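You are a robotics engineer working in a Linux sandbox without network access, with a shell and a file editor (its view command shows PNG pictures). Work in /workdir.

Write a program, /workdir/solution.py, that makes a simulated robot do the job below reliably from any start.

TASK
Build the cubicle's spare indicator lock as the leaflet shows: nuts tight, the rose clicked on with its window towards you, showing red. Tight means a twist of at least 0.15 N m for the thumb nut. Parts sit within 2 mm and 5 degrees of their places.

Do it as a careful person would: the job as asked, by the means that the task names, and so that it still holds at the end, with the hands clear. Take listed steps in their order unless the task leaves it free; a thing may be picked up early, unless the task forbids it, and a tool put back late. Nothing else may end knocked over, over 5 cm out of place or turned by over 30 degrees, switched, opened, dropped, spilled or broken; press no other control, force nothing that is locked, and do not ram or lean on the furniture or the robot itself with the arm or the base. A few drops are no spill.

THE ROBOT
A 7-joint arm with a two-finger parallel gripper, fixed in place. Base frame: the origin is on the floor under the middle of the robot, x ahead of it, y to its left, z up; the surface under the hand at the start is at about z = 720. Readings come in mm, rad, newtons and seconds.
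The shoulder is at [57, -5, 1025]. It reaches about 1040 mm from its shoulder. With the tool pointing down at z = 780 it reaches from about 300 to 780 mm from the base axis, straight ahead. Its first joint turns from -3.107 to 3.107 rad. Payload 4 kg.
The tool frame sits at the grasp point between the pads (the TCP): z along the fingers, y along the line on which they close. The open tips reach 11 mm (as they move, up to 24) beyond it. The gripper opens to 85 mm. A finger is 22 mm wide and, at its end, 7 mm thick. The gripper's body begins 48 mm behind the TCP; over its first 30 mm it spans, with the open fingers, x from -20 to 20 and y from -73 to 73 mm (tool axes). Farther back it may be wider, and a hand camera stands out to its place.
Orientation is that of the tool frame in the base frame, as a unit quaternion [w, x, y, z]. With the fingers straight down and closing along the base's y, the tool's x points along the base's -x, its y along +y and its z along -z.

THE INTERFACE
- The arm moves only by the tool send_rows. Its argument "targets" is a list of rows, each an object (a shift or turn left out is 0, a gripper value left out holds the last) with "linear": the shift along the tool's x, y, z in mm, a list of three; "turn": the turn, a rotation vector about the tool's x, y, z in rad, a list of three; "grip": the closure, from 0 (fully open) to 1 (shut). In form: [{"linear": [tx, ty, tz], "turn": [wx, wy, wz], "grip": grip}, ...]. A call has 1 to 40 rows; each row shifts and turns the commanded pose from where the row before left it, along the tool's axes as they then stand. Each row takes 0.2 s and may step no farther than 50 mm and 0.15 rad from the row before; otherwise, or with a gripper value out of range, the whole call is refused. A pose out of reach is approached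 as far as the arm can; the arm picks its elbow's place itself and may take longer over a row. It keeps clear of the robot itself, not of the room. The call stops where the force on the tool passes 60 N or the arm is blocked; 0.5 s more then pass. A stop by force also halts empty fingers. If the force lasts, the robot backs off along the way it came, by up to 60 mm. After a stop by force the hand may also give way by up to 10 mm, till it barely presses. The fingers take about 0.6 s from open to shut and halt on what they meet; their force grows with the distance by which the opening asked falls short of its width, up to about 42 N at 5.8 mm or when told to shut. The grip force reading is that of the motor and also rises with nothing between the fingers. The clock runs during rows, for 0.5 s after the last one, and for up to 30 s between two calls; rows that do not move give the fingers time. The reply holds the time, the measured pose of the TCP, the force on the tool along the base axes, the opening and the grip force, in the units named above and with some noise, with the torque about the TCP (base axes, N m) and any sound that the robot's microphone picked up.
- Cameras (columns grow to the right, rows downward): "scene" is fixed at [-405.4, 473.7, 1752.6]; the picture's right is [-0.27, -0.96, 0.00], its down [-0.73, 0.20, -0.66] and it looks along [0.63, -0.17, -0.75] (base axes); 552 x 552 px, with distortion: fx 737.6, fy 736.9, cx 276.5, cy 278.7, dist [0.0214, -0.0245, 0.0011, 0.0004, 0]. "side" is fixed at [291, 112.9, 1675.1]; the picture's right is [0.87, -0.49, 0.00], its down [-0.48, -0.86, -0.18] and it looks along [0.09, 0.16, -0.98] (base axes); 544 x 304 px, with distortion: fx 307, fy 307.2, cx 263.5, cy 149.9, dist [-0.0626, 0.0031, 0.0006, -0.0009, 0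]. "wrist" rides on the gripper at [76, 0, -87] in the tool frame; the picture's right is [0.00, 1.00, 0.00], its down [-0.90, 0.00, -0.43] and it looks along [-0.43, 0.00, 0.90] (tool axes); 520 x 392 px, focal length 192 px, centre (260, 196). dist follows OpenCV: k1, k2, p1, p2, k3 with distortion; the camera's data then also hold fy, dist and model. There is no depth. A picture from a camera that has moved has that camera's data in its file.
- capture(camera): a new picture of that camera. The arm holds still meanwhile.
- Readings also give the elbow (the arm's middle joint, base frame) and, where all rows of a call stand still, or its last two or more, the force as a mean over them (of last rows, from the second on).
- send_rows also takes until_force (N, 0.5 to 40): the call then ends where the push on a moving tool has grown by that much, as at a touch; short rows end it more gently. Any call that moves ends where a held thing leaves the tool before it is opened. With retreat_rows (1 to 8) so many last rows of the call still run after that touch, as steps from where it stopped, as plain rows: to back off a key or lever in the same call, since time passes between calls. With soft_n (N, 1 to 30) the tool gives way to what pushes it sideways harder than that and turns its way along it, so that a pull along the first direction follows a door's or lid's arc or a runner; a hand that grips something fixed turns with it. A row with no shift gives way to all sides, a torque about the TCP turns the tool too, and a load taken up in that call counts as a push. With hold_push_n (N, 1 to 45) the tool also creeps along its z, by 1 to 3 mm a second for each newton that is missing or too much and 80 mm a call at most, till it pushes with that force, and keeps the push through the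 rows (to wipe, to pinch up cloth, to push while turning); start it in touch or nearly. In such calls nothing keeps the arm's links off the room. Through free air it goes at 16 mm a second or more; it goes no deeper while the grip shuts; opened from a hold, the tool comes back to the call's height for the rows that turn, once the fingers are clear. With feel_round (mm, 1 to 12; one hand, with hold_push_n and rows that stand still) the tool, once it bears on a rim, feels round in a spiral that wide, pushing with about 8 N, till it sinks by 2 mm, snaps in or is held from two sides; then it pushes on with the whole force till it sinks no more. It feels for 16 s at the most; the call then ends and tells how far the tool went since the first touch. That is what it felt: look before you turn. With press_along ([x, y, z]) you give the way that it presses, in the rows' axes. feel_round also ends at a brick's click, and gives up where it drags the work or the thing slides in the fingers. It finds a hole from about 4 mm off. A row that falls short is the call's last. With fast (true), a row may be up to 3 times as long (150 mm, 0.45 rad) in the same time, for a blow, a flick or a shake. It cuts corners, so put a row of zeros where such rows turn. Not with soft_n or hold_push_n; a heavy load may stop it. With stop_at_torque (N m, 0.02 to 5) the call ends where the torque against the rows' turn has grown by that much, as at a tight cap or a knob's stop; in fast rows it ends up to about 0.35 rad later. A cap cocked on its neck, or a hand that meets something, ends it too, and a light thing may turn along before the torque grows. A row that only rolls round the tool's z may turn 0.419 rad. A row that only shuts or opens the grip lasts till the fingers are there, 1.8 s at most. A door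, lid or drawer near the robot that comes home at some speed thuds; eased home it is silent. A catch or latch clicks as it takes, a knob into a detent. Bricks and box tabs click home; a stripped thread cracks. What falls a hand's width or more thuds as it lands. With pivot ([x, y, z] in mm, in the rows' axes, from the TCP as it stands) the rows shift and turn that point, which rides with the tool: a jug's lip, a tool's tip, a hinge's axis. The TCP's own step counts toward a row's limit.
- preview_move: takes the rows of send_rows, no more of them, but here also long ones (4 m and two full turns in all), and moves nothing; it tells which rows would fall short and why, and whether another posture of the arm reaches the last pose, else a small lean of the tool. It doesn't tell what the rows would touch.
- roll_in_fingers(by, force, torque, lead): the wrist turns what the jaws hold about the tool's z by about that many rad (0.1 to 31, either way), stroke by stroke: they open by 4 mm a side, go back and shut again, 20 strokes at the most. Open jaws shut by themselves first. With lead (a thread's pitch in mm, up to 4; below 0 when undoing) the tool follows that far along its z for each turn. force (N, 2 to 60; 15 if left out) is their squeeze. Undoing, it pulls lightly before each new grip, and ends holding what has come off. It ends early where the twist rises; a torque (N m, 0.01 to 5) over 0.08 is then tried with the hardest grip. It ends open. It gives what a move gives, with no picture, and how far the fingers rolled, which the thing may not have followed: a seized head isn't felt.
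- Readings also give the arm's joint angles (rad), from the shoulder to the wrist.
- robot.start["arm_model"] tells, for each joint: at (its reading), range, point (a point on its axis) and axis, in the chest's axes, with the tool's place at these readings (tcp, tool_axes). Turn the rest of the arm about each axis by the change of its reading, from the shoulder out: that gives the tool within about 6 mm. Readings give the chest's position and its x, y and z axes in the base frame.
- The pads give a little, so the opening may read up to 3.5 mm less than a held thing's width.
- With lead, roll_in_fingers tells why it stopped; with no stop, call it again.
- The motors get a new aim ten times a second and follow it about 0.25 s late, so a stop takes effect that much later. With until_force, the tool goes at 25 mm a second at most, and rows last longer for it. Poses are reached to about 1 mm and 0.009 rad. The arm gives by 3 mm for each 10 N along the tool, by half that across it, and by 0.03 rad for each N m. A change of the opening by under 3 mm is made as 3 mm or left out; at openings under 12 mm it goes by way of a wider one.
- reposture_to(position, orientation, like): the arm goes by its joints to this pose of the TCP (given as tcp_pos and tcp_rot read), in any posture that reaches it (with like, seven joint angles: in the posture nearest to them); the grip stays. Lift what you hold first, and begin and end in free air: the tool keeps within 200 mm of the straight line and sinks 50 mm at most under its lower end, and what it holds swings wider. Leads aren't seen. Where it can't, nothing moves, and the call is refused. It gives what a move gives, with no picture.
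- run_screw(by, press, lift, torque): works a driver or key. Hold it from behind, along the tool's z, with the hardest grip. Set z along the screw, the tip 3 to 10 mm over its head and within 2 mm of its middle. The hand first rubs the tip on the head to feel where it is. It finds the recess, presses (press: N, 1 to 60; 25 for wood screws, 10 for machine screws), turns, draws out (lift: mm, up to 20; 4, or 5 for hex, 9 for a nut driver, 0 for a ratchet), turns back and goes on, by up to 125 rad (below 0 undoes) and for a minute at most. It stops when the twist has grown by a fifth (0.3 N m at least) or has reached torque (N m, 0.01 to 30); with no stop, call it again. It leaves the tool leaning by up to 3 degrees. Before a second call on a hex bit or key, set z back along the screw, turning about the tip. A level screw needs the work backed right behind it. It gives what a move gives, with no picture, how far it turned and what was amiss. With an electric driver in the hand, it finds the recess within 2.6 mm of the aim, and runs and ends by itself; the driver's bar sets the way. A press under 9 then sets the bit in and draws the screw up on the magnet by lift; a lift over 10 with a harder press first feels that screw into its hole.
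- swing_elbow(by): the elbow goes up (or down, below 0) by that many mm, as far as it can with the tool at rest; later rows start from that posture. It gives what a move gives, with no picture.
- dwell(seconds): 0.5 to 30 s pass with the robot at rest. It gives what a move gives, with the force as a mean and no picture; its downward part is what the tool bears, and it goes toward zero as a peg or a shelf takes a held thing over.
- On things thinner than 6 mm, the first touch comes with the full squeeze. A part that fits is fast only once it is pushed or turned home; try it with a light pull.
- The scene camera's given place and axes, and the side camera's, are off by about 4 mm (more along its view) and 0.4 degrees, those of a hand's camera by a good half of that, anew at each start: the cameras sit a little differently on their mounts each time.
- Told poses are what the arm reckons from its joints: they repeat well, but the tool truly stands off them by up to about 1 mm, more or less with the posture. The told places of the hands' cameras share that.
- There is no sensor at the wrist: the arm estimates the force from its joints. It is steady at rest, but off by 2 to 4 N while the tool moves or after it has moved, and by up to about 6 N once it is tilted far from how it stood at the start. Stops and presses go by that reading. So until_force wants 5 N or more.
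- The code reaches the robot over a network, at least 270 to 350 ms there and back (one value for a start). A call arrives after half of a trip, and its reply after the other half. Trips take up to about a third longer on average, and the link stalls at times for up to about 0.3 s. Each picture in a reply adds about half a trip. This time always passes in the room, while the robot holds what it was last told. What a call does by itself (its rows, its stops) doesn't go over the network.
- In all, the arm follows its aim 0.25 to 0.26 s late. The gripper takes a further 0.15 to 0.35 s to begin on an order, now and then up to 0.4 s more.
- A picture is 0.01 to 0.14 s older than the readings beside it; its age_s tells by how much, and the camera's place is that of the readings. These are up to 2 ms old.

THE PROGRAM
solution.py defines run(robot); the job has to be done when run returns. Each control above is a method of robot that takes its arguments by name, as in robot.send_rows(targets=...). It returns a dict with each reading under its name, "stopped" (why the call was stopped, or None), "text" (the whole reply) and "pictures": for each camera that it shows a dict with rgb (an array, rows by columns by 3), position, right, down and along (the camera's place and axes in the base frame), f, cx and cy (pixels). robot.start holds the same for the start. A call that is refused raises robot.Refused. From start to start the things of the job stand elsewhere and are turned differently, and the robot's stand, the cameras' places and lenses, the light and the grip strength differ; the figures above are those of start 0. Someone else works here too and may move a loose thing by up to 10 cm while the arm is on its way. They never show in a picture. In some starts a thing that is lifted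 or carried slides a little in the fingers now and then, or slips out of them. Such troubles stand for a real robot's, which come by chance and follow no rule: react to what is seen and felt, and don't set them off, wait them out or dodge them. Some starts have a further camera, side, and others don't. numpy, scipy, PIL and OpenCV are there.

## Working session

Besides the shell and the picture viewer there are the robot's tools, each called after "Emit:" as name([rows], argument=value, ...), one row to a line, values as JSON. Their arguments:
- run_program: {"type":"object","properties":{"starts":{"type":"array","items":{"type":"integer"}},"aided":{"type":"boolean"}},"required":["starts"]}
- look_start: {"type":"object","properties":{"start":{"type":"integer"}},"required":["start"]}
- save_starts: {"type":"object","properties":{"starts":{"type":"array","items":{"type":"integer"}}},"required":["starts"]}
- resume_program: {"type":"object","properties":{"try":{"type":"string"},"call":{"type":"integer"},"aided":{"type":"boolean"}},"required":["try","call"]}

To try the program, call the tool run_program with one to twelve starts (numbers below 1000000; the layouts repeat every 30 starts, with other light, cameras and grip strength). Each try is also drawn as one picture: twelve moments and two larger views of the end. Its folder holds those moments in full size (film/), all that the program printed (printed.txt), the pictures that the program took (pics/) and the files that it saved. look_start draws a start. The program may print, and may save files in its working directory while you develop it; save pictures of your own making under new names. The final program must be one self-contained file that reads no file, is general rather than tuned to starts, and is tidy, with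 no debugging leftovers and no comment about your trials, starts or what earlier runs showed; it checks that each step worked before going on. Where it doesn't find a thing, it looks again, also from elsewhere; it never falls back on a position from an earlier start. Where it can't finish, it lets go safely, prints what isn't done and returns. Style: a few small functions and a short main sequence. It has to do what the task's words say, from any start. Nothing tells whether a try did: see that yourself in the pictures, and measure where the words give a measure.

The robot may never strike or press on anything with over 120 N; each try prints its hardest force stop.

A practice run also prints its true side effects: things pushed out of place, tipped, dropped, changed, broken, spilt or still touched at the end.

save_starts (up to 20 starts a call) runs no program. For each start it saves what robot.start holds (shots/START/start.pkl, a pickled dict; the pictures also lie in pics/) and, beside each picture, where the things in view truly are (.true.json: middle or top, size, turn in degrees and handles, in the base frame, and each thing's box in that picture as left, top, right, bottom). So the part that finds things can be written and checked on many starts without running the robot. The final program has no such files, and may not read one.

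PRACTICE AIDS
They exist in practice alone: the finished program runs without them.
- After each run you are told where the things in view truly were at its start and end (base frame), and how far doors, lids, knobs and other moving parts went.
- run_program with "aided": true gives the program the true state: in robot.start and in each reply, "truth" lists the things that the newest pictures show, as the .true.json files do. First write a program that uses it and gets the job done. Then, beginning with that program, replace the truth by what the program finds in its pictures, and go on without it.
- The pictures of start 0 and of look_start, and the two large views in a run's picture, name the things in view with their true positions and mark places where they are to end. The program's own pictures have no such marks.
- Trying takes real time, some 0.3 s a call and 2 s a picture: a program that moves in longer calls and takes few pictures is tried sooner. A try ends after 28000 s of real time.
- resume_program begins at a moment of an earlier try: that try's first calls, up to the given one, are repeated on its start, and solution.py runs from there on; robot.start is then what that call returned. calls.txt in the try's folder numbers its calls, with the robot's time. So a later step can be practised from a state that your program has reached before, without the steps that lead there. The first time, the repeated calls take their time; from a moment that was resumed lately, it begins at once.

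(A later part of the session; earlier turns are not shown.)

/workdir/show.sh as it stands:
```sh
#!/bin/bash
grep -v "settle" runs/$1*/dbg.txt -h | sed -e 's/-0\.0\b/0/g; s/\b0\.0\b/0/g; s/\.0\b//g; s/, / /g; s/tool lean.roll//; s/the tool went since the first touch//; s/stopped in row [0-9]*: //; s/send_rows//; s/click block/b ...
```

Emit:
run_program(starts=[97,100,103,104,105,106,108,111,115,118,119,91], aided=true)

```text
start 97: the program ran to its end; ended at 2073 s after 722 calls; force stops 0; side effects: none; picture: runs/021_start97/film.png
truly, at the start (base frame, mm): click block middle [419.0, 495.0, 735.0], turned -88.0 degrees; crank hub middle [564.0, 466.0, 738.0], turned 69.0 degrees; sliding latch bar middle [465.0, 440.0, 736.0], turned -139.0 degrees; cover plate middle [544.0, 283.0, 739.0], turned -45.0 degrees; red and blue indicator disc middle [450.0, 344.0, 738.0], turned -57.0 degrees; thumb nut middle [588.0, 159.0, 735.0], turned 114.0 degrees; thumb nut middle [685.0, 199.0, 735.0], turned 83.0 degrees; window rose middle [677.0, 74.0, 736.0], turned 48.0 degrees
truly, at the end (base frame, mm): click block middle [593.0, 402.0, 749.0], turned 136.0 degrees; crank hub middle [617.0, 380.0, 753.0], turned -38.0 degrees; sliding latch bar middle [649.0, 347.0, 753.0], turned -44.0 degrees; cover plate middle [397.0, 526.0, 731.0], turned 49.0 degrees; red and blue indicator disc middle [438.0, 345.0, 738.0], turned -56.0 degrees; thumb nut middle [579.0, 161.0, 735.0], turned 114.0 degrees; thumb nut middle [675.0, 203.0, 735.0], turned 84.0 degrees; window rose middle [668.0, 78.0, 736.0], turned 49.0 degrees; lock case middle [621.0, 375.0, 750.0], turned -45.0 degrees; green work board middle [586.0, 339.0, 730.0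], turned -44.0 degrees; lock leaflet middle [763.0, 502.0, 853.0], turned -45.0 degrees
Trouble: the move ended early: stopped in row 9: the held thing left the tool; the commanded pose is now the measured one.
Trouble: dropped on purpose.
Trouble: the move ended early: stopped in row 5: the held thing left the tool; the commanded pose is now the measured one.
Trouble: the latch bar has slid in the fingers.
Trouble: the move ended early: stopped in row 6: the held thing left the tool; the commanded pose is now the measured one.
Trouble: the latch bar has slid in the fingers.
Trouble: the latch bar has slid in the fingers.
Trouble: dropped on purpose.
Trouble: the cover is not where it was.
Not fitted: cover, left nut, right nut, disc, rose.
real 5145 cpu 751 pics 190

start 100: the program ran to its end; ended at 2571 s after 880 calls; force stops 0; side effects: none; picture: runs/021_start100/film.png
truly, at the start (base frame, mm): click block middle [321.0, 511.0, 735.0], turned -64.0 degrees; crank hub middle [324.0, 385.0, 738.0], turned -165.0 degrees; sliding latch bar middle [389.0, 460.0, 736.0], turned -35.0 degrees; cover plate middle [438.0, 248.0, 739.0], turned -45.0 degrees; red and blue indicator disc middle [435.0, 489.0, 738.0], turned 59.0 degrees; thumb nut middle [481.0, 160.0, 735.0], turned 126.0 degrees; thumb nut middle [542.0, 183.0, 735.0], turned -179.0 degrees; window rose middle [600.0, 161.0, 736.0], turned 58.0 degrees; green work board middle [491.0, 301.0, 730.0], turned -45.0 degrees; lock case middle [527.0, 336.0, 750.0], turned -45.0 degrees; lock leaflet middle [657.0, 467.0, 853.0], turned -45.0 degrees
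truly, at the end (base frame, mm): click block middle [504.0, 360.0, 749.0], turned -44.0 degrees; crank hub middle [521.0, 342.0, 752.0], turned -44.0 degrees; sliding latch bar middle [554.0, 310.0, 750.0], turned -45.0 degrees; cover plate middle [527.0, 336.0, 759.0], turned -44.0 degrees; red and blue indicator disc middle [517.0, 347.0, 761.0], turned -44.0 degrees; thumb nut middle [478.0, 362.0, 765.0], turned 95.0 degrees; thumb nut middle [576.0, 311.0, 765.0], turned -172.0 degrees; window rose middle [517.0, 346.0, 766.0], turned -44.0 degrees; lock case middle [527.0, 337.0, 750.0], turned -45.0 degrees; green work board middle [491.0, 301.0, 730.0], turned -45.0 degrees; lock leaflet middle [657.0, 467.0, 853.0], turned -45.0 degrees
Trouble: dropped on purpose.
Trouble: the crank hub is not where it was.
Trouble: the crank hub is not to be seen.
Trouble: dropped on purpose.
Trouble: dropped on purpose.
Trouble: the cover is not where it was.
Trouble: the cover is not where it was.
Trouble: dropped on purpose.
Trouble: the disc is not to be seen.
Trouble: dropped on purpose.
Trouble: the rose has slid in the fingers.
The lock is assembled.
real 7369 cpu 1339 pics 256

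start 103: the program ran to its end; ended at 1787 s after 595 calls; force stops 0; side effects: none; picture: runs/021_start103/film.png
truly, at the start (base frame, mm): click block middle [356.0, 188.0, 735.0], turned -7.0 degrees; crank hub middle [329.0, 362.0, 738.0], turned -61.0 degrees; sliding latch bar middle [419.0, 320.0, 736.0], turned 168.0 degrees; cover plate middle [474.0, 141.0, 739.0], turned -45.0 degrees; red and blue indicator disc middle [671.0, 156.0, 738.0], turned -178.0 degrees; thumb nut middle [641.0, -45.0, 735.0], turned -116.0 degrees; thumb nut middle [510.0, 45.0, 735.0], turned 3.0 degrees; window rose middle [730.0, 107.0, 736.0], turned 109.0 degrees; green work board middle [527.0, 194.0, 730.0], turned -45.0 degrees; lock case middle [562.0, 230.0, 750.0], turned -45.0 degrees
truly, at the end (base frame, mm): click block middle [538.0, 253.0, 749.0], turned -45.0 degrees; crank hub middle [556.0, 236.0, 752.0], turned -47.0 degrees; sliding latch bar middle [589.0, 204.0, 750.0], turned -45.0 degrees; cover plate middle [563.0, 230.0, 759.0], turned -45.0 degrees; red and blue indicator disc middle [552.0, 240.0, 761.0], turned -46.0 degrees; thumb nut middle [513.0, 256.0, 765.0], turned -10.0 degrees; thumb nut middle [611.0, 204.0, 765.0], turned -169.0 degrees; window rose middle [553.0, 240.0, 766.0], turned -45.0 degrees; lock case middle [562.0, 230.0, 750.0], turned -45.0 degrees; green work board middle [527.0, 195.0, 730.0], turned -45.0 degrees; lock leaflet middle [693.0, 360.0, 853.0], turned -45.0 degrees
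Trouble: dropped on purpose.
Trouble: dropped on purpose.
Trouble: dropped on purpose.
Trouble: the move ended early: stopped in row 11: the held thing left the tool; the commanded pose is now the measured one.
Trouble: dropped on purpose.
The lock is assembled.
real 4917 cpu 759 pics 168

start 104: the program ran to its end; ended at 5080 s after 778 calls; force stops 0; side effects: none; picture: runs/021_start104/film.png
truly, at the start (base frame, mm): click block middle [372.0, 499.0, 735.0], turned -47.0 degrees; crank hub middle [447.0, 532.0, 738.0], turned -35.0 degrees; sliding latch bar middle [417.0, 454.0, 736.0], turned 159.0 degrees; cover plate middle [474.0, 283.0, 739.0], turned -45.0 degrees; red and blue indicator disc middle [597.0, 77.0, 738.0], turned 22.0 degrees; thumb nut middle [687.0, 279.0, 735.0], turned 4.0 degrees; thumb nut middle [580.0, 134.0, 735.0], turned 118.0 degrees; window rose middle [689.0, 190.0, 736.0], turned -94.0 degrees; green work board middle [527.0, 336.0, 730.0], turned -45.0 degrees; lock case middle [562.0, 371.0, 750.0], turned -45.0 degrees; lock leaflet middle [684.0, 514.0, 853.0], turned -45.0 degrees
truly, at the end (base frame, mm): click block middle [538.0, 393.0, 749.0], turned -44.0 degrees; crank hub middle [557.0, 376.0, 752.0], turned -41.0 degrees; sliding latch bar middle [589.0, 344.0, 750.0], turned -44.0 degrees; cover plate middle [563.0, 370.0, 759.0], turned -45.0 degrees; red and blue indicator disc middle [597.0, 77.0, 738.0], turned 22.0 degrees; thumb nut middle [512.0, 396.0, 765.0], turned -26.0 degrees; thumb nut middle [580.0, 134.0, 735.0], turned 118.0 degrees; window rose middle [689.0, 190.0, 736.0], turned -94.0 degrees; lock case middle [562.0, 370.0, 750.0], turned -44.0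 degrees; green work board middle [526.0, 336.0, 730.0], turned -45.0 degrees; lock leaflet middle [684.0, 514.0, 853.0], turned -45.0 degrees
Trouble: the click block is not where it was.
Trouble: dropped on purpose.
Trouble: the cover is not where it was.
Trouble: dropped on purpose.
Not fitted: left nut, right nut, disc, rose.
real 8414 cpu 329 pics 162

start 105: the program ran to its end; ended at 2029 s after 669 calls; force stops 0; side effects: none; picture: runs/021_start105/film.png
truly, at the start (base frame, mm): click block middle [473.0, 684.0, 735.0], turned -91.0 degrees; crank hub middle [302.0, 527.0, 738.0], turned 164.0 degrees; sliding latch bar middle [413.0, 599.0, 736.0], turned -111.0 degrees; cover plate middle [474.0, 424.0, 739.0], turned -45.0 degrees; red and blue indicator disc middle [631.0, 342.0, 738.0], turned 90.0 degrees; thumb nut middle [571.0, 381.0, 735.0], turned 29.0 degrees; thumb nut middle [583.0, 298.0, 735.0], turned 27.0 degrees; window rose middle [617.0, 198.0, 736.0], turned -149.0 degrees
truly, at the end (base frame, mm): click block middle [539.0, 536.0, 749.0], turned -47.0 degrees; crank hub middle [557.0, 519.0, 752.0], turned -45.0 degrees; sliding latch bar middle [464.0, 562.0, 738.0], turned -114.0 degrees; cover plate middle [474.0, 424.0, 739.0], turned -45.0 degrees; red and blue indicator disc middle [632.0, 342.0, 738.0], turned 90.0 degrees; thumb nut middle [571.0, 381.0, 735.0], turned 29.0 degrees; thumb nut middle [583.0, 298.0, 735.0], turned 27.0 degrees; window rose middle [617.0, 198.0, 736.0], turned -149.0 degrees; lock case middle [562.0, 513.0, 750.0], turned -45.0 degrees; green work board middle [527.0, 477.0, 730.0], turned -45.0 degrees; lock leaflet middle [693.0, 643.0, 853.0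], turned -45.0 degrees
Trouble: dropped on purpose.
Trouble: dropped on purpose.
Trouble: dropped on purpose.
Trouble: the latch bar is not where it was.
Trouble: the latch bar is not where it was.
Trouble: the latch bar is not where it was.
Trouble: the latch bar is not where it was.
Trouble: the latch bar is not where it was.
Trouble: the latch bar is not to be seen.
Trouble: the latch bar is not where it was.
Trouble: the latch bar is not to be seen.
Trouble: the latch bar is not where it was.
Trouble: the latch bar is not where it was.
Trouble: the latch bar is not to be seen.
Trouble: the latch bar is not where it was.
Trouble: the latch bar is not where it was.
Trouble: the latch bar is not where it was.
Trouble: the latch bar is not where it was.
Not fitted: latch bar, cover, left nut, right nut, disc, rose.
real 9313 cpu 3482 pics 267

start 106: the program ran to its end; ended at 6108 s after 1064 calls; force stops 0; side effects: none; picture: runs/021_start106/film.png
truly, at the start (base frame, mm): click block middle [337.0, 361.0, 735.0], turned -160.0 degrees; crank hub middle [291.0, 251.0, 738.0], turned -76.0 degrees; sliding latch bar middle [438.0, 325.0, 736.0], turned -89.0 degrees; cover plate middle [474.0, 142.0, 739.0], turned -45.0 degrees; red and blue indicator disc middle [790.0, 98.0, 738.0], turned 68.0 degrees; thumb nut middle [690.0, 166.0, 735.0], turned -139.0 degrees; thumb nut middle [549.0, 69.0, 735.0], turned -97.0 degrees; window rose middle [702.0, 48.0, 736.0], turned 29.0 degrees; lock case middle [562.0, 230.0, 750.0], turned -45.0 degrees; green work board middle [527.0, 195.0, 730.0], turned -45.0 degrees; lock leaflet middle [693.0, 361.0, 853.0], turned -45.0 degrees
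truly, at the end (base frame, mm): click block middle [410.0, 433.0, 749.0], turned -50.0 degrees; crank hub middle [427.0, 414.0, 752.0], turned -44.0 degrees; sliding latch bar middle [456.0, 378.0, 750.0], turned -50.0 degrees; cover plate middle [431.0, 408.0, 759.0], turned -51.0 degrees; red and blue indicator disc middle [789.0, 99.0, 738.0], turned 68.0 degrees; thumb nut middle [478.0, 376.0, 765.0], turned 125.0 degrees; thumb nut middle [385.0, 438.0, 765.0], turned 147.0 degrees; window rose middle [701.0, 48.0, 736.0], turned 29.0 degrees; green work board middle [526.0, 195.0, 730.0], turned -45.0 degrees; lock leaflet middle [693.0, 361.0, 853.0], turned -45.0 degrees; lock case middle [432.0, 407.0, 750.0], turned -50.0 degrees
Trouble: dropped on purpose.
Trouble: the crank hub is not to be seen.
Trouble: dropped on purpose.
Trouble: the cover is not where it was.
Trouble: the cover is not where it was.
Trouble: dropped on purpose.
Trouble: dropped on purpose.
Not fitted: right nut, disc, rose.
real 10796 cpu 1043 pics 237

start 108: the program ran to its end; ended at 4479 s after 756 calls; force stops 0; side effects: none; picture: runs/021_start108/film.png
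truly, at the start (base frame, mm): click block middle [213.0, 543.0, 735.0], turned 143.0 degrees; crank hub middle [401.0, 609.0, 738.0], turned 132.0 degrees; sliding latch bar middle [351.0, 584.0, 736.0], turned -18.0 degrees; cover plate middle [403.0, 354.0, 739.0], turned -45.0 degrees; red and blue indicator disc middle [619.0, 299.0, 738.0], turned 17.0 degrees; thumb nut middle [595.0, 250.0, 735.0], turned -118.0 degrees; thumb nut middle [638.0, 378.0, 735.0], turned 140.0 degrees; window rose middle [527.0, 211.0, 736.0], turned 67.0 degrees; green work board middle [456.0, 407.0, 730.0], turned -45.0 degrees; lock case middle [491.0, 442.0, 750.0], turned -45.0 degrees
truly, at the end (base frame, mm): click block middle [467.0, 466.0, 749.0], turned -45.0 degrees; crank hub middle [485.0, 448.0, 752.0], turned -43.0 degrees; sliding latch bar middle [517.0, 416.0, 750.0], turned -45.0 degrees; cover plate middle [491.0, 442.0, 759.0], turned -45.0 degrees; red and blue indicator disc middle [619.0, 299.0, 738.0], turned 17.0 degrees; thumb nut middle [442.0, 469.0, 765.0], turned -145.0 degrees; thumb nut middle [638.0, 378.0, 735.0], turned 140.0 degrees; window rose middle [527.0, 211.0, 736.0], turned 67.0 degrees; lock case middle [491.0, 442.0, 750.0], turned -45.0 degrees; green work board middle [455.0, 407.0, 730.0], turned -45.0 degrees; lock leaflet middle [628.0, 574.0, 853.0], turned -46.0 degrees
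Trouble: dropped on purpose.
Trouble: dropped on purpose.
Trouble: the cover is not where it was.
Trouble: dropped on purpose.
Trouble: the move ended early: stopped in row 12: the held thing left the tool; the commanded pose is now the measured one.
Trouble: the left nut is not to be seen.
Not fitted: left nut, right nut, disc, rose.
real 9745 cpu 1355 pics 178

start 111: the program did not end by itself; ended at 480 s after 189 calls; force stops 0; side effects: none; picture: runs/021_start111/film.png
truly, at the start (base frame, mm): click block middle [297.0, 523.0, 735.0], turned -91.0 degrees; crank hub middle [307.0, 591.0, 738.0], turned -154.0 degrees; sliding latch bar middle [432.0, 527.0, 736.0], turned 76.0 degrees; cover plate middle [474.0, 354.0, 739.0], turned -45.0 degrees; red and blue indicator disc middle [354.0, 450.0, 738.0], turned -55.0 degrees; thumb nut middle [557.0, 301.0, 735.0], turned -167.0 degrees; thumb nut middle [524.0, 274.0, 735.0], turned -21.0 degrees; window rose middle [742.0, 282.0, 736.0], turned -158.0 degrees; green work board middle [527.0, 407.0, 730.0], turned -45.0 degrees
truly, at the end (base frame, mm): click block middle [539.0, 466.0, 749.0], turned -45.0 degrees; crank hub middle [537.0, 454.0, 762.0], turned -45.0 degrees; sliding latch bar middle [432.0, 527.0, 736.0], turned 76.0 degrees; cover plate middle [474.0, 354.0, 739.0], turned -45.0 degrees; red and blue indicator disc middle [354.0, 451.0, 738.0], turned -55.0 degrees; thumb nut middle [557.0, 301.0, 735.0], turned -167.0 degrees; thumb nut middle [524.0, 274.0, 735.0], turned -21.0 degrees; window rose middle [742.0, 282.0, 736.0], turned -158.0 degrees; lock case middle [562.0, 442.0, 750.0], turned -45.0 degrees; green work board middle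 [527.0, 407.0, 730.0], turned -45.0 degrees; lock leaflet middle [693.0, 573.0, 853.0], turned -45.0 degrees
Trouble: dropped on purpose.
Trouble: the move ended early: stopped in row 11: the held thing left the tool; the commanded pose is now the measured one.
Trouble: dropped on purpose.

start 115: the program ran to its end; ended at 1422 s after 462 calls; force stops 0; side effects: none; picture: runs/021_start115/film.png
truly, at the start (base frame, mm): click block middle [281.0, 531.0, 735.0], turned -34.0 degrees; crank hub middle [339.0, 430.0, 738.0], turned 31.0 degrees; sliding latch bar middle [401.0, 484.0, 736.0], turned -179.0 degrees; cover plate middle [438.0, 318.0, 739.0], turned -45.0 degrees; red and blue indicator disc middle [677.0, 248.0, 738.0], turned -105.0 degrees; thumb nut middle [729.0, 288.0, 735.0], turned 6.0 degrees; thumb nut middle [548.0, 284.0, 735.0], turned -28.0 degrees; window rose middle [653.0, 182.0, 736.0], turned 131.0 degrees; green work board middle [491.0, 371.0, 730.0], turned -45.0 degrees; lock case middle [527.0, 407.0, 750.0], turned -45.0 degrees
truly, at the end (base frame, mm): click block middle [504.0, 430.0, 749.0], turned -44.0 degrees; crank hub middle [502.0, 418.0, 759.0], turned -37.0 degrees; sliding latch bar middle [401.0, 484.0, 736.0], turned -179.0 degrees; cover plate middle [438.0, 318.0, 739.0], turned -45.0 degrees; red and blue indicator disc middle [677.0, 248.0, 738.0], turned -105.0 degrees; thumb nut middle [729.0, 288.0, 735.0], turned 6.0 degrees; thumb nut middle [548.0, 284.0, 735.0], turned -28.0 degrees; window rose middle [653.0, 182.0, 736.0], turned 131.0 degrees; lock case middle [527.0, 407.0, 750.0], turned -45.0 degrees; green work board middle [491.0, 371.0, 730.0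], turned -45.0 degrees; lock leaflet middle [657.0, 537.0, 853.0], turned -45.0 degrees
Trouble: dropped on purpose.
Trouble: the crank hub is not to be seen.
Trouble: the crank hub is not to be seen.
Trouble: the crank hub is not to be seen.
Trouble: the crank hub is not to be seen.
Trouble: the crank hub is not to be seen.
Trouble: the crank hub is not to be seen.
Trouble: the crank hub is not to be seen.
Trouble: the crank hub is not to be seen.
Trouble: the crank hub is not to be seen.
Trouble: the crank hub is not to be seen.
Trouble: the crank hub is not to be seen.
Trouble: the crank hub is not to be seen.
Trouble: the crank hub is not to be seen.
Trouble: the crank hub is not to be seen.
Trouble: the crank hub is not to be seen.
Not fitted: crank hub, latch bar, cover, left nut, right nut, disc, rose.
real 10669 cpu 5036 pics 193

start 118: the program ran to its end; ended at 1539 s after 484 calls; force stops 0; side effects: none; picture: runs/021_start118/film.png
truly, at the start (base frame, mm): click block middle [453.0, 485.0, 735.0], turned -136.0 degrees; crank hub middle [415.0, 344.0, 738.0], turned -164.0 degrees; sliding latch bar middle [495.0, 424.0, 736.0], turned -35.0 degrees; cover plate middle [544.0, 212.0, 739.0], turned -45.0 degrees; red and blue indicator disc middle [664.0, 25.0, 738.0], turned 137.0 degrees; thumb nut middle [612.0, 89.0, 735.0], turned 128.0 degrees; thumb nut middle [756.0, 214.0, 735.0], turned -179.0 degrees; window rose middle [745.0, 123.0, 736.0], turned 38.0 degrees; green work board middle [597.0, 265.0, 730.0], turned -45.0 degrees; lock case middle [633.0, 301.0, 750.0], turned -45.0 degrees
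truly, at the end (base frame, mm): click block middle [596.0, 328.0, 749.0], turned -44.0 degrees; crank hub middle [614.0, 311.0, 752.0], turned -45.0 degrees; sliding latch bar middle [647.0, 279.0, 750.0], turned -44.0 degrees; cover plate middle [397.0, 457.0, 731.0], turned 48.0 degrees; red and blue indicator disc middle [654.0, 30.0, 738.0], turned 137.0 degrees; thumb nut middle [601.0, 93.0, 735.0], turned 128.0 degrees; thumb nut middle [744.0, 220.0, 735.0], turned -179.0 degrees; window rose middle [734.0, 129.0, 736.0], turned 38.0 degrees; lock case middle [620.0, 305.0, 750.0], turned -44.0 degrees; green work board middle [585.0, 269.0, 730.0], turned -44.0 degrees; lock leaflet middle [763.0, 431.0, 853.0], turned -45.0 degrees
Trouble: the click block is no longer where it was.
Trouble: the click block is not where it was.
Trouble: dropped on purpose.
Trouble: the cover is not where it was.
Not fitted: cover, left nut, right nut, disc, rose.
real 4083 cpu 619 pics 129

start 119: the program ran to its end; ended at 1904 s after 595 calls; force stops 0; side effects: none; picture: runs/021_start119/film.png
truly, at the start (base frame, mm): click block middle [264.0, 386.0, 735.0], turned 104.0 degrees; crank hub middle [238.0, 475.0, 738.0], turned -152.0 degrees; sliding latch bar middle [354.0, 495.0, 736.0], turned -35.0 degrees; cover plate middle [403.0, 283.0, 739.0], turned -45.0 degrees; red and blue indicator disc middle [482.0, 130.0, 738.0], turned 2.0 degrees; thumb nut middle [595.0, 236.0, 735.0], turned -138.0 degrees; thumb nut middle [318.0, 330.0, 735.0], turned 13.0 degrees; window rose middle [659.0, 253.0, 736.0], turned -61.0 degrees; green work board middle [456.0, 336.0, 730.0], turned -45.0 degrees; lock case middle [491.0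, 371.0, 750.0], turned -45.0 degrees; lock leaflet middle [622.0, 502.0, 853.0], turned -45.0 degrees
truly, at the end (base frame, mm): click block middle [468.0, 396.0, 749.0], turned -45.0 degrees; crank hub middle [486.0, 378.0, 752.0], turned -44.0 degrees; sliding latch bar middle [517.0, 345.0, 750.0], turned -45.0 degrees; cover plate middle [491.0, 373.0, 759.0], turned -45.0 degrees; red and blue indicator disc middle [482.0, 382.0, 761.0], turned -45.0 degrees; thumb nut middle [540.0, 346.0, 765.0], turned -30.0 degrees; thumb nut middle [442.0, 398.0, 765.0], turned 8.0 degrees; window rose middle [482.0, 382.0, 766.0], turned -45.0 degrees; lock case middle [491.0, 372.0, 750.0], turned -45.0 degrees; green work board middle [456.0, 336.0, 730.0], turned -45.0 degrees; lock leaflet middle [622.0, 502.0, 853.0], turned -45.0 degrees
Trouble: dropped on purpose.
Trouble: dropped on purpose.
Trouble: dropped on purpose.
Trouble: the cover is not where it was.
Trouble: dropped on purpose.
The lock is assembled.
real 5310 cpu 805 pics 170

start 91: the program ran to its end; ended at 2049 s after 675 calls; force stops 0; side effects: none; picture: runs/021_start91/film.png
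truly, at the start (base frame, mm): click block middle [382.0, 496.0, 735.0], turned -109.0 degrees; crank hub middle [320.0, 623.0, 738.0], turned -11.0 degrees; sliding latch bar middle [424.0, 636.0, 736.0], turned -35.0 degrees; cover plate middle [474.0, 424.0, 739.0], turned -45.0 degrees; red and blue indicator disc middle [633.0, 318.0, 738.0], turned 173.0 degrees; thumb nut middle [670.0, 287.0, 735.0], turned -43.0 degrees; thumb nut middle [557.0, 267.0, 735.0], turned -133.0 degrees; window rose middle [740.0, 382.0, 736.0], turned 45.0 degrees
truly, at the end (base frame, mm): click block middle [480.0, 601.0, 749.0], turned -49.0 degrees; crank hub middle [496.0, 582.0, 752.0], turned -52.0 degrees; sliding latch bar middle [527.0, 547.0, 750.0], turned -49.0 degrees; cover plate middle [502.0, 577.0, 759.0], turned -49.0 degrees; red and blue indicator disc middle [552.0, 378.0, 738.0], turned 169.0 degrees; thumb nut middle [593.0, 344.0, 735.0], turned -47.0 degrees; thumb nut middle [473.0, 407.0, 735.0], turned -180.0 degrees; window rose middle [669.0, 433.0, 736.0], turned 41.0 degrees; lock case middle [501.0, 577.0, 750.0], turned -49.0 degrees; green work board middle [463.0, 545.0, 730.0], turned -49.0 degrees; lock leaflet middle [682.0, 645.0, 853.0], turned -49.0 degrees
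Trouble: the click block is not where it was.
Trouble: dropped on purpose.
Trouble: the move ended early: stopped in row 4: the held thing left the tool; the commanded pose is now the measured one.
Trouble: the move ended early: stopped in row 3: the held thing left the tool; the commanded pose is now the measured one.
Trouble: dropped on purpose.
Trouble: the cover is not where it was.
Trouble: the cover is not where it was.
Trouble: the fingers met something beside the cover.
Trouble: the fingers met something beside the cover.
Trouble: dropped on purpose.
Trouble: there is no way to grip the left nut.
Trouble: there is no way to grip the left nut.
Trouble: there is no way to grip the left nut.
Trouble: there is no way to grip the left nut.
Trouble: there is no way to grip the left nut.
Trouble: there is no way to grip the left nut.
Trouble: there is no way to grip the left nut.
Trouble: there is no way to grip the left nut.
Trouble: there is no way to grip the left nut.
Trouble: there is no way to grip the left nut.
Trouble: there is no way to grip the left nut.
Trouble: there is no way to grip the left nut.
Trouble: there is no way to grip the left nut.
Trouble: there is no way to grip the left nut.
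Trouble: there is no way to grip the left nut.
Not fitted: left nut, right nut, disc, rose.
real 8452 cpu 2953 pics 224
```

```bash
cd /workdir; ./show.sh 021_start104 | grep -v -E "resync|^    at |case 3|eased" | cut -c1-200 | sed -n '/== \[.cover/,$p' | head -90
```

```text
== ['cover'] t 395.8 call 157
  examine cover 0.55 [0.3 -74.6 8.2 -0.8 -0.2 0.1]
  plan cover cost 0.04 seats True room 3.5 w 56 grasp [ 0.   0.  16.1] lean 0  [[0 -79] [0 -81]]
  pregrasp [0 0.3 0 0 0 0] 0.56
  gripped 56 34.4 [0.5 -0.1 -0.1 0.1 0.1 0.2]
  DROP cover 0.45 [0.7 -19.9 47.3 0 -0.2 -0.2]
Trouble: dropped on purpose.
== ['cover'] t 449.3 call 178
  case 8 [-0.2 0.1 -0.4 0 0 -0.1] 0.35 0.35
  find cover 1 0.37 [0.6 -19.4 3.7 1 0 0.1]
  examine cover 0.65 [0.5 -20.3 9.5 -168.5 0 -0.1]
    pressed 10 {} [-3.5 -2.6 10.4] None []
    pressed 10 {} [2 -3.8 12] None []
    pressed 10 {} [8.5 -6 9.4] None []
== ['cover'] t 562.8 call 218
  examine cover 0.03 [-273.3 -6.1 -5.1 0.1 0.1 97.3]
Trouble: the cover is not where it was.
== ['cover'] t 589.4 call 227
  case 8 [-0.5 -0.1 0.2 0 0 0] 0.38 0.3
  find cover 1 0.44 [-114.6 -15.6 5.2 1.4 -0.5 3.7]
  examine cover 0.64 [-114.6 -16.3 9.3 -6 178.1 20.3]
    pressed 10 {} [-1.3 -1.8 9.7] None []
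    pressed 10 {} [5.6 -5.8 4.9] None []
    pressed 10 {} [8.3 -5.3 10.4] None []
== ['cover'] t 699.1 call 267
  examine cover 0.5 [-259.1 -20.5 4.6 -15.5 179.1 5.2]
    pressed 10 {} [-1.7 -3 9.5] None []
    pressed 10 {} [6.9 -5.6 10.7] None []
    pressed 10 {} [6 -4.3 11] None []
== ['cover'] t 747.3 call 284
  examine cover 0.57 [-290.9 -25.7 -0.2 -1.1 -7.3 13.6]
  plan cover cost 1.20 seats True room 1.1 w 56 grasp [-22.7   0.   15.9] lean 8  [[2 -99] [8 -84]]
  pregrasp [-0.3 -0.3 0 0 0.1 0.1] 0.55
  gripped 56 34.3 [-0.7 -0.5 0.4 0.2 -0.2 0]
  held 56 [-0.2 -0.1 0 0 -0.4 0.4] 0.39 [-0.3 -0.1 0.7 0 0 0.4] 0.48 true [-0.2 0.6 0] T0
  case 1 [-0.9 0 0 0 0 0.3] 0.29 0.08
  lowered [0 0.2 4.5 0 0.1 -0.1] [-0.6 0.7 4] True
== ['cover'] t 801.2 call 309
  sits cover [0.1 0.4 0.3 -0.8 -0.2 0.3] 0.5 0.5
== ['left nut'] t 813.4 call 316
  examine left nut 0.64 [154.1 73.5 -0.1 0.2 0.1 -75]
  plan left nut cost 0.04 seats True room 3.4 w 20 grasp [ 0.   0.  27.5] lean 0  [[0 -129] [0 -71]]
  pregrasp [0 0.3 0 0 0 0] 0.43
  gripped 20.9 35.2 [0.2 -0.1 -0.7 0.2 -0.1 -0.1]
  DROP left nut 0.34 [83.9 59.5 50.6 0.1 0.2 -49.5]
Trouble: dropped on purpose.
== ['left nut'] t 857.1 call 335
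  case 8 [-0.1 -0.4 0.5 0 0 -0.2] 0.48 0.44
  find left nut 1 0.47 [101 63.2 2.9 0.1 -0.8 141]
  examine left nut 0.58 [101.2 64.6 1.1 -0.1 -0.2 -15]
  plan left nut cost 0.04 seats True room 4.6 w 20 grasp [ 0.   0.  27.5] lean 0  [[0 -73] [0 -71]]
  pregrasp [1.1 0.3 0 0 0 0] 0.4
  gripped 20.9 35 [-0.7 -0.1 -0.1 -0.1 0 0]
  held 20.9 [1.1 0 0 0 0 0] 0.30 [0.5 0 1.4 -0.1 -0.9 -7.5] 0.32 true [0.6 -0.5 1.3] T180
  case 1 [-0.1 -0.1 0 0 0 0] 0.48 0.47
  lowered [0.3 -0.2 -2.5 0 0.2 0.2] [-2.7 -1.2 1.7] False
== ['left nut'] t 956.1 call 382
  sits left nut [0.4 0 -5.4 -0.5 -0.5 0] 0.46 0.55
  rolled 14.992 None 1038.6 [0.831 0.949 0.234 1.22 -0.227 0.997 -1.089]
  rolled 14.992 None 1107.8 [0.792 0.951 0.169 1.206 -0.176 1.009 -1.107]
  rolled 14.992 None 1177 [0.799 0.942 0.168 1.222 -0.162 0.986 -1.115]
  rolled 14.992 None 1246.7 [0.798 0.942 0.162 1.222 -0.157 0.988 -1.129]
== ['left nut'] t 1248.1 call 410
  sits left nut [-0.1 -0.5 -5.1 -0.4 -1.4 0] 0.51 0.57
  rolled 14.992 None 1332 [0.799 0.949 0.166 1.211 -0.159 0.998 -1.131]
  rolled 14.992 None 1401.6 [0.794 0.944 0.164 1.223 -0.164 0.984 -1.131]
  rolled 14.992 None 1472.9 [0.789 0.951 0.159 1.204 -0.164 1.005 -1.127]
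  rolled 14.992 None 1540.8 [0.787 0.944 0.157 1.223 -0.164 0.984 -1.114]
== ['left nut'] t 1542.2 call 438
  sits left nut [0.1 -0.5 -4.6 0.5 -1.9 0] 0.49 0.55
  rolled 14.992 None 1627.5 [0.803 0.953 0.169 1.203 -0.152 1.011 -1.133]
  rolled 14.992 None 1695.9 [0.801 0.941 0.168 1.227 -0.162 0.979 -1.129]
  rolled 14.992 None 1765.1 [0.794 0.942 0.161 1.227 -0.168 0.981 -1.127]
  rolled 14.992 None 1835 [0.798 0.946 0.164 1.218 -0.162 0.99 -1.127]
== ['left nut'] t 1836.5 call 465
  sits left nut [0.2 0.5 -5.3 -1.3 -0.6 0] 0.45 0.53
  rolled 14.992 None 1922.7 [0.799 0.942 0.169 1.227 -0.168 0.983 -1.127]
  rolled 14.992 None 1990.3 [0.792 0.946 0.164 1.216 -0.164 0.993 -1.124]
  rolled 14.992 None 2060.2 [0.798 0.941 0.166 1.229 -0.161 0.981 -1.129]
  rolled 14.992 None 2128.4 [0.791 0.942 0.161 1.218 -0.164 0.993 -1.122]
== ['left nut'] t 2129.8 call 493
  sits left nut [0.4 0 -5.1 -1.7 -0.8 0] 0.48 0.55
  rolled 14.992 None 2213.4 [0.799 0.934 0.169 1.243 -0.166 0.965 -1.119]
  rolled 14.992 None 2281.2 [0.789 0.951 0.161 1.208 -0.162 1.004 -1.131]
  rolled 14.992 None 2351.3 [0.798 0.939 0.164 1.232 -0.159 0.972 -1.126]
  rolled 14.992 None 2420.6 [0.792 0.949 0.161 1.204 -0.154 1.011 -1.127]
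== ['left nut'] t 2422 call 520
  sits left nut [0.4 -0.7 -5.1 0.5 -1.9 6.9] 0.48 0.55
  rolled 14.992 None 2508.8 [0.792 0.934 0.159 1.246 -0.164 0.96 -1.108]
  rolled 14.992 None 2578.3 [0.78 0.946 0.15 1.215 -0.166 0.998 -1.119]
```

```bash
cd /workdir && ./show.sh 021_start97 | grep -v -E "resync|^    at |eased" | cut -c1-200 | sed -n '/== \[.block/,$p' | head -190
```

```text
== ['block'] t 75.8 call 32
  examine block 0.64 [-241.6 -11.8 0 0.3 0.3 -43.3]
  plan block cost 0.49 seats True room 1 w 30 grasp [ 0.   0.  28.4] lean 0  [[0 37] [0 99]]
  pregrasp [-0.2 0 0 0 0 -0.1] 0.52
  gripped 30 36.6 [0.1 0.3 -0.4 -0.2 0 -0.4]
   !call 48  123.1 [533.8 437.5 814] 0 the held thing left the tool []
Trouble: the move ended early: the held thing left the tool; the commanded pose is now the measured one.
== ['block'] t 125.9 call 50
  case 8 [-0.7 -0.1 0.3 0 0.1 0.1] 0.46 0.39
  case 3 [0.4 0 0 0 0 0] 0.52 0.45
  find block 1 0.19 [-153.6 14.8 6.9 0.1 0 -24.7]
  find block 2 0.26 [-157.6 24.5 10.8 -46.9 87.3 -91.8]
  examine block 0.56 [-157.1 12.5 13 0.3 -0.1 155]
  plan block cost 0.49 seats True room 1 w 30 grasp [ 0.   0.  28.4] lean 0  [[0 64] [0 -81]]
  pregrasp [0 0.5 0 0 0 0] 0.41
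  gripped 30 36.3 [-0.5 -0.4 0.4 0 0 -0.4]
  held 30 [-0.4 0 0 0 0.1 -0.8] 0.39 [-1.3 0.1 0.5 0.2 2 -0.7] 0.41 true [-5.6 -0.7 -0.3] T1
  case 1 [0.2 -0.1 0 0 0 -0.1] 0.53 0.44
  lowered [-0.2 -0.4 4.4 0 0 0.1] [0.7 -0.9 2] True
== ['block'] t 253.6 call 97
  case 3 [0 0 -0.4 0.1 0 -0.1] 0.53 0.49
  sits block [-0.2 -0.4 0.1 0.2 0.8 0.1] 0.48 0.48
  case 3 [0 0 0 0.1 0 0] 0.53 0.53
== ['hub'] t 264.6 call 104
  examine hub 0.5 [-113.4 63.1 0.6 0.1 -0.2 113.8]
  plan hub cost 0.00 seats True room 4.9 w 15.6 grasp [ 0.   0.  34.1] lean 0  [[0 26] [0 -79]]
  pregrasp [0.1 0 0 0 0 0.4] 0.42
  gripped 16 36.9 [-0.6 0.1 -0.2 -0.1 0.1 0]
  DROP hub 0.51 [-64.9 57.3 47.4 0 0 59.2]
Trouble: dropped on purpose.
== ['hub'] t 321.4 call 123
  case 8 [-0.2 0.2 0.1 0 0 0] 0.45 0.43
  case 3 [0.3 -0.2 0.2 0 0 0.1] 0.54 0.47
  find hub 1 0.49 [-137.1 61.5 0.6 -0.3 0 107.9]
  examine hub 0.51 [-137.2 61.4 0.8 0.3 -0.1 109.7]
  plan hub cost 0.00 seats True room 4.9 w 15.6 grasp [ 0.   0.  34.1] lean 0  [[0 20] [0 -79]]
  pregrasp [0 0.1 0 0 0 -0.2] 0.41
  gripped 16 36.5 [-0.3 -0.2 0 0 0.2 -0.1]
  held 16 [0 0.1 0 0 0 0.8] 0.27 [-0.6 0.1 1 0 0.2 0.8] 0.29 true [-0.1 0 0.8] T1
  case 1 [-0.2 0.2 0 0 0 -0.1] 0.48 0.43
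  lowered [0.2 0.4 0.7 0 -0.1 0] [0.6 -1.4 5.5] False
== ['hub'] t 435.6 call 173
  case 3 [-0.1 0.1 -0.1 0 0 0] 0.55 0.54
  sits hub [-0.3 0.4 0.7 0.3 0.9 -0.5] 0.39 0.45
  case 3 [0 0 -0.1 0 0 0] 0.55 0.55
== ['bar'] t 446.8 call 180
  examine bar 0.52 [-167.4 -20.2 0.2 -0.1 0.2 -93.8]
  plan bar cost 0.15 seats True room 2.8 w 15.8 grasp [-3.   0.  32.1] lean 0  [[0 -6] [0 105]]
  pregrasp [0.3 0 0 0 0 0] 0.51
  gripped 16 36.7 [0 -0.1 -0.2 -0.2 -0.1 -0.2]
   !call 197  500 [489.8 430.6 816.9] 0 the held thing left the tool []
Trouble: the move ended early: the held thing left the tool; the commanded pose is now the measured one.
== ['bar'] t 503.1 call 199
  case 8 [0 0 0 0 0 0.1] 0.41 0.41
  case 3 [0.3 -0.1 0 0 0.1 -0.1] 0.53 0.49
  find bar 1 0.36 [-200.2 -16.6 -0.5 -1 0 -87.5]
  examine bar 0.29 [-199.6 -16.4 -2.3 -6.4 -8.1 -88]
  plan bar cost 2.60 seats False room 3.4 w 15.8 grasp [-1.   0.  32.1] lean 0  [[9 -4] [0 -2]]
  pregrasp [-0.2 -0.1 0 0 0 -0.2] 0.29
  gripped 16 36.2 [-0.1 0 0 -0.1 0.1 0]
  lowered [-0.1 -0.1 7 0.2 -0.3 0] [0.1 -0.3 1.4] True
== ['bar'] t 622 call 247
  examine bar 0.36 [-180.7 26.4 -0.3 -1.2 0.2 -88]
  plan bar cost 0.15 seats True room 2.8 w 15.8 grasp [-3.   0.  32.1] lean 0  [[0 -1] [0 105]]
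  pregrasp [0.2 0.1 0 0 0 0.1] 0.41
  gripped 16 36.9 [-0.7 0 -1.3 0.1 0.6 0.2]
  held 16 [-0.2 0 0 0 -0.1 -0.1] 0.22 [3.3 0 2.1 0 -5 0.1] 0.38 true [0.2 0.6 0.3] T179
Trouble: the bar has slid in the fingers.
  lowered [-1.1 -0.3 3 -0.3 0.3 0.1] [0.4 -0.6 0.8] True
== ['bar'] t 687.1 call 276
  examine bar 0.38 [-180.9 24.9 -0.2 -0.6 0.4 -88.1]
  plan bar cost 0.15 seats True room 2.8 w 15.8 grasp [-3.   0.  32.1] lean 0  [[0 -2] [0 105]]
  pregrasp [0.3 0.3 0 0 0 0.4] 0.44
  gripped 16 37.1 [-0.8 -0.2 0.1 -0.3 0.1 0.2]
   !call 291  724.9 [526.4 452.5 815.4] 0 the held thing left the tool []
Trouble: the move ended early: the held thing left the tool; the commanded pose is now the measured one.
== ['bar'] t 727.9 call 293
  case 8 [-0.5 0 0.3 0 -0.1 -0.1] 0.44 0.38
  case 3 [0.4 0.1 0 0 0.1 0.1] 0.53 0.45
  find bar 1 0.33 [-168.2 26.2 0.5 -0.1 -0.3 -82.8]
  examine bar 0.37 [-168.2 26.2 -0.2 -0.5 0.1 -82.5]
  plan bar cost 0.15 seats True room 2.8 w 15.8 grasp [-3.   0.  32.1] lean 0  [[0 5] [0 105]]
  pregrasp [0.2 0.4 0 0 0 0.2] 0.22
  gripped 16 36.5 [-0.8 0.1 0.2 -0.2 0.1 0]
  held 16 [0 0.1 0 0 -0.1 0] 0.26 [2.7 0.1 1.3 0 -3.7 0] 0.39 true [-0.3 0.1 0.5] T180
Trouble: the bar has slid in the fingers.
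  lowered [0.1 0.1 3.2 0.1 0.1 0.1] [0.4 -0.7 1.8] True
== ['bar'] t 853.1 call 343
  examine bar 0.4 [-168.7 24.5 -0.3 -0.6 0.9 -82.4]
  plan bar cost 0.15 seats True room 2.8 w 15.8 grasp [-3.   0.  32.1] lean 0  [[0 5] [0 105]]
  pregrasp [0.2 0.5 0 0 0 0.4] 0.31
  gripped 16 37 [-0.2 -0.7 0.1 0.1 0.1 0.2]
  held 16 [0.3 0.2 0 -0.1 0 0.2] 0.22 [0.2 -0.1 5.5 0 -2.2 0] 0.43 true [0.9 0.3 0.9] T176
Trouble: the bar has slid in the fingers.
  lowered [-0.8 -0.3 0.9 0 -0.5 0.1] [-0.1 -0.2 5.8] False
== ['bar'] t 920.2 call 373
  examine bar 0.37 [-169.9 25.9 -0.1 -3.4 3.1 -81.9]
  plan bar cost 0.17 seats True room 2.8 w 15.8 grasp [-3.   0.  32.1] lean 0  [[4 6] [0 105]]
  pregrasp [0.2 0 0 0 0 0.3] 0.36
  gripped 16.4 36.6 [-0.1 0 -1.1 0.3 0 0.2]
  held 16 [0.4 0.1 0 0 0 0.3] 0.29 [3 0.2 2.5 -0.1 -4.5 0.3] 0.37 true [0.5 0.2 0.6] T178
  case 1 [0.3 -0.1 0 0 0 0] 0.59 0.49
  lowered [0.3 0.8 13.7 0 0.1 -0.2] [0.9 -0.2 3.1] True
   !call 395  977.9 [658.2 345.4 777.5] 16 SANK []
    pressed 8 {'feel_round': 1.5} [1.5 0.9 2.7] SANK; the commanded pose is now the measured one [': [-0.1 -2.2 -11.5]']
== ['bar'] t 984.2 call 400
  case 3 [0 -0.2 -0.1 0 0 0] 0.57 0.54
  sits bar [1.2 0.1 -0.8 -0.2 -0.9 0.6] 0.35 0.35
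  case 3 [0 0 0 0 0 0] 0.56 0.56
== ['cover'] t 995.3 call 407
  examine cover 0.61 [-0.4 -75 7.8 -0.3 0.1 0]
  plan cover cost 0.04 seats True room 3.5 w 56 grasp [ 0.   0.  16.1] lean 0  [[0 -75] [0 -78]]
  pregrasp [0.3 0.1 0 0 -0.1 0] 0.71
  gripped 56.1 36.7 [0.1 -0.7 -0.2 0.3 0 0]
  DROP cover 0.22 [-0.4 -51.5 45.5 0 0 0.3]
Trouble: dropped on purpose.
== ['cover'] t 1050.7 call 428
  case 8 [-0.6 0.1 0.2 0 0 0] 0.38 0.32
  case 3 [0.8 0 0.2 0 0 -0.1] 0.5 0.32
  find cover 1 0.6 [-0.5 -50.9 8.7 0.1 0.4 0.4]
  examine cover 0.61 [-0.4 -50.9 8.2 0.3 0.1 0.3]
    pressed 10 {} [-2.1 -2.3 9.8] None []
    pressed 10 {} [3.8 -6.8 11.9] None []
    pressed 10 {} [5.7 -7.4 10.3] None []
== ['cover'] t 1186.4 call 468
  examine cover 0.04 [-267 -52.4 6.6 120.6 -124.2 -0.1]
Trouble: the cover is not where it was.
== ['cover'] t 1214.5 call 477
  case 8 [-0.6 0.1 0.4 0 0 -0.1] 0.47 0.31
  case 3 [0.1 0 0.1 0 0.1 0] 0.53 0.52
  find cover 1 0.55 [-117 -36.7 -0.1 -0.8 -0.3 -2.2]
  examine cover 0.56 [-117 -36.8 -0.1 0 0.2 -2.3]
    pressed 10 {} [-1.6 -2.5 10] None []
    pressed 10 {} [16.3 -4.7 11] None []
    pressed 10 {} [4.7 -4 9.6] None []
== ['cover'] t 1353.3 call 517
  examine cover 0.65 [-274.6 -5.3 0.1 0.1 0 95]
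    pressed 10 {} [-2.2 -4.3 10.7] None []
    pressed 10 {} [2.1 -4.3 9.9] None []
    pressed 10 {} [2.6 -3.9 9.3] None []
== ['cover'] t 1412.1 call 534
  examine cover 0.62 [-274.8 -6.1 0.1 0.2 0 94.9]
    pressed 10 {} [-0.8 -2.4 8.9] None []
    pressed 10 {} [1.6 -3.8 9.9] None []
    pressed 10 {} [3.1 -4.2 9.8] None []
== ['cover'] t 1475.4 call 551
  examine cover 0.62 [-274.9 -6.2 -0.1 0.2 -0.1 94.8]
    pressed 10 {} [0 -3.3 10.8] None []
    pressed 10 {} [2.7 -3.9 10.2] None []
    pressed 10 {} [2.5 -4.4 9.9] None []
== ['cover'] t 1533 call 568
  examine cover 0.62 [-275.1 -6.1 0 0.2 0 94.8]
    pressed 10 {} [-0.4 -1.7 9.1] None []
    pressed 10 {} [2.1 -1.7 9.8] None []
    pressed 10 {} [3.3 -1.8 10.5] None []
== ['cover'] t 1590.9 call 585
  examine cover 0.63 [-275.2 -5.8 -0.1 0.2 0 94.8]
    pressed 10 {} [-1.8 -3.3 9.9] None []
    pressed 10 {} [1.1 -3.3 9.8] None []
    pressed 10 {} [2.1 -3.5 8.9] None []
== ['cover'] t 1650.3 call 602
  examine cover 0.63 [-275.3 -5.9 0 0.2 0 94.8]
    pressed 10 {} [-1.7 -3 10.2] None []
    pressed 10 {} [1.4 -3 9.5] None []
    pressed 10 {} [2.9 -3.3 10.1] None []
== ['cover'] t 1712.8 call 619
  examine cover 0.59 [-275.4 -5.9 -0.1 0.2 0 94.7]
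    pressed 10 {} [-1.6 -3.6 9.6] None []
    pressed 10 {} [1 -3.2 9.7] None []
    pressed 10 {} [0.3 -4.7 10.4] None []
== ['cover'] t 1773 call 636
  examine cover 0.62 [-275.7 -6.2 -0.1 0.1 -0.2 94.6]
    pressed 10 {} [-0.2 -3.3 10.1] None []
    pressed 10 {} [2.4 -2.5 9.2] None []
    pressed 10 {} [3.3 -3.2 9.5] None []
== ['cover'] t 1836.1 call 653
  examine cover 0.64 [-276 -6 0.2 0.1 -0.1 94.6]
    pressed 10 {} [-0.7 -4.6 10.7] None []
    pressed 10 {} [2.2 -4.2 10.1] None []
    pressed 10 {} [3.8 -3.7 9.5] None []
== ['cover'] t 1894.7 call 670
  examine cover 0.64 [-275.8 -6.4 0.1 0.2 -0.1 94.5]
    pressed 10 {} [-1.7 -2.6 10] None []
    pressed 10 {} [1 -3.6 9.9] None []
    pressed 10 {} [3.5 -2.4 8.7] None []
== ['cover'] t 1954.5 call 687
  examine cover 0.62 [-276.1 -6.1 0 0 -0.3 94.5]
    pressed 10 {} [-0.3 -3.3 9.5] None []
    pressed 10 {} [2.3 -2.9 9.4] None []
    pressed 10 {} [3.2 -2.6 9.3] None []
```

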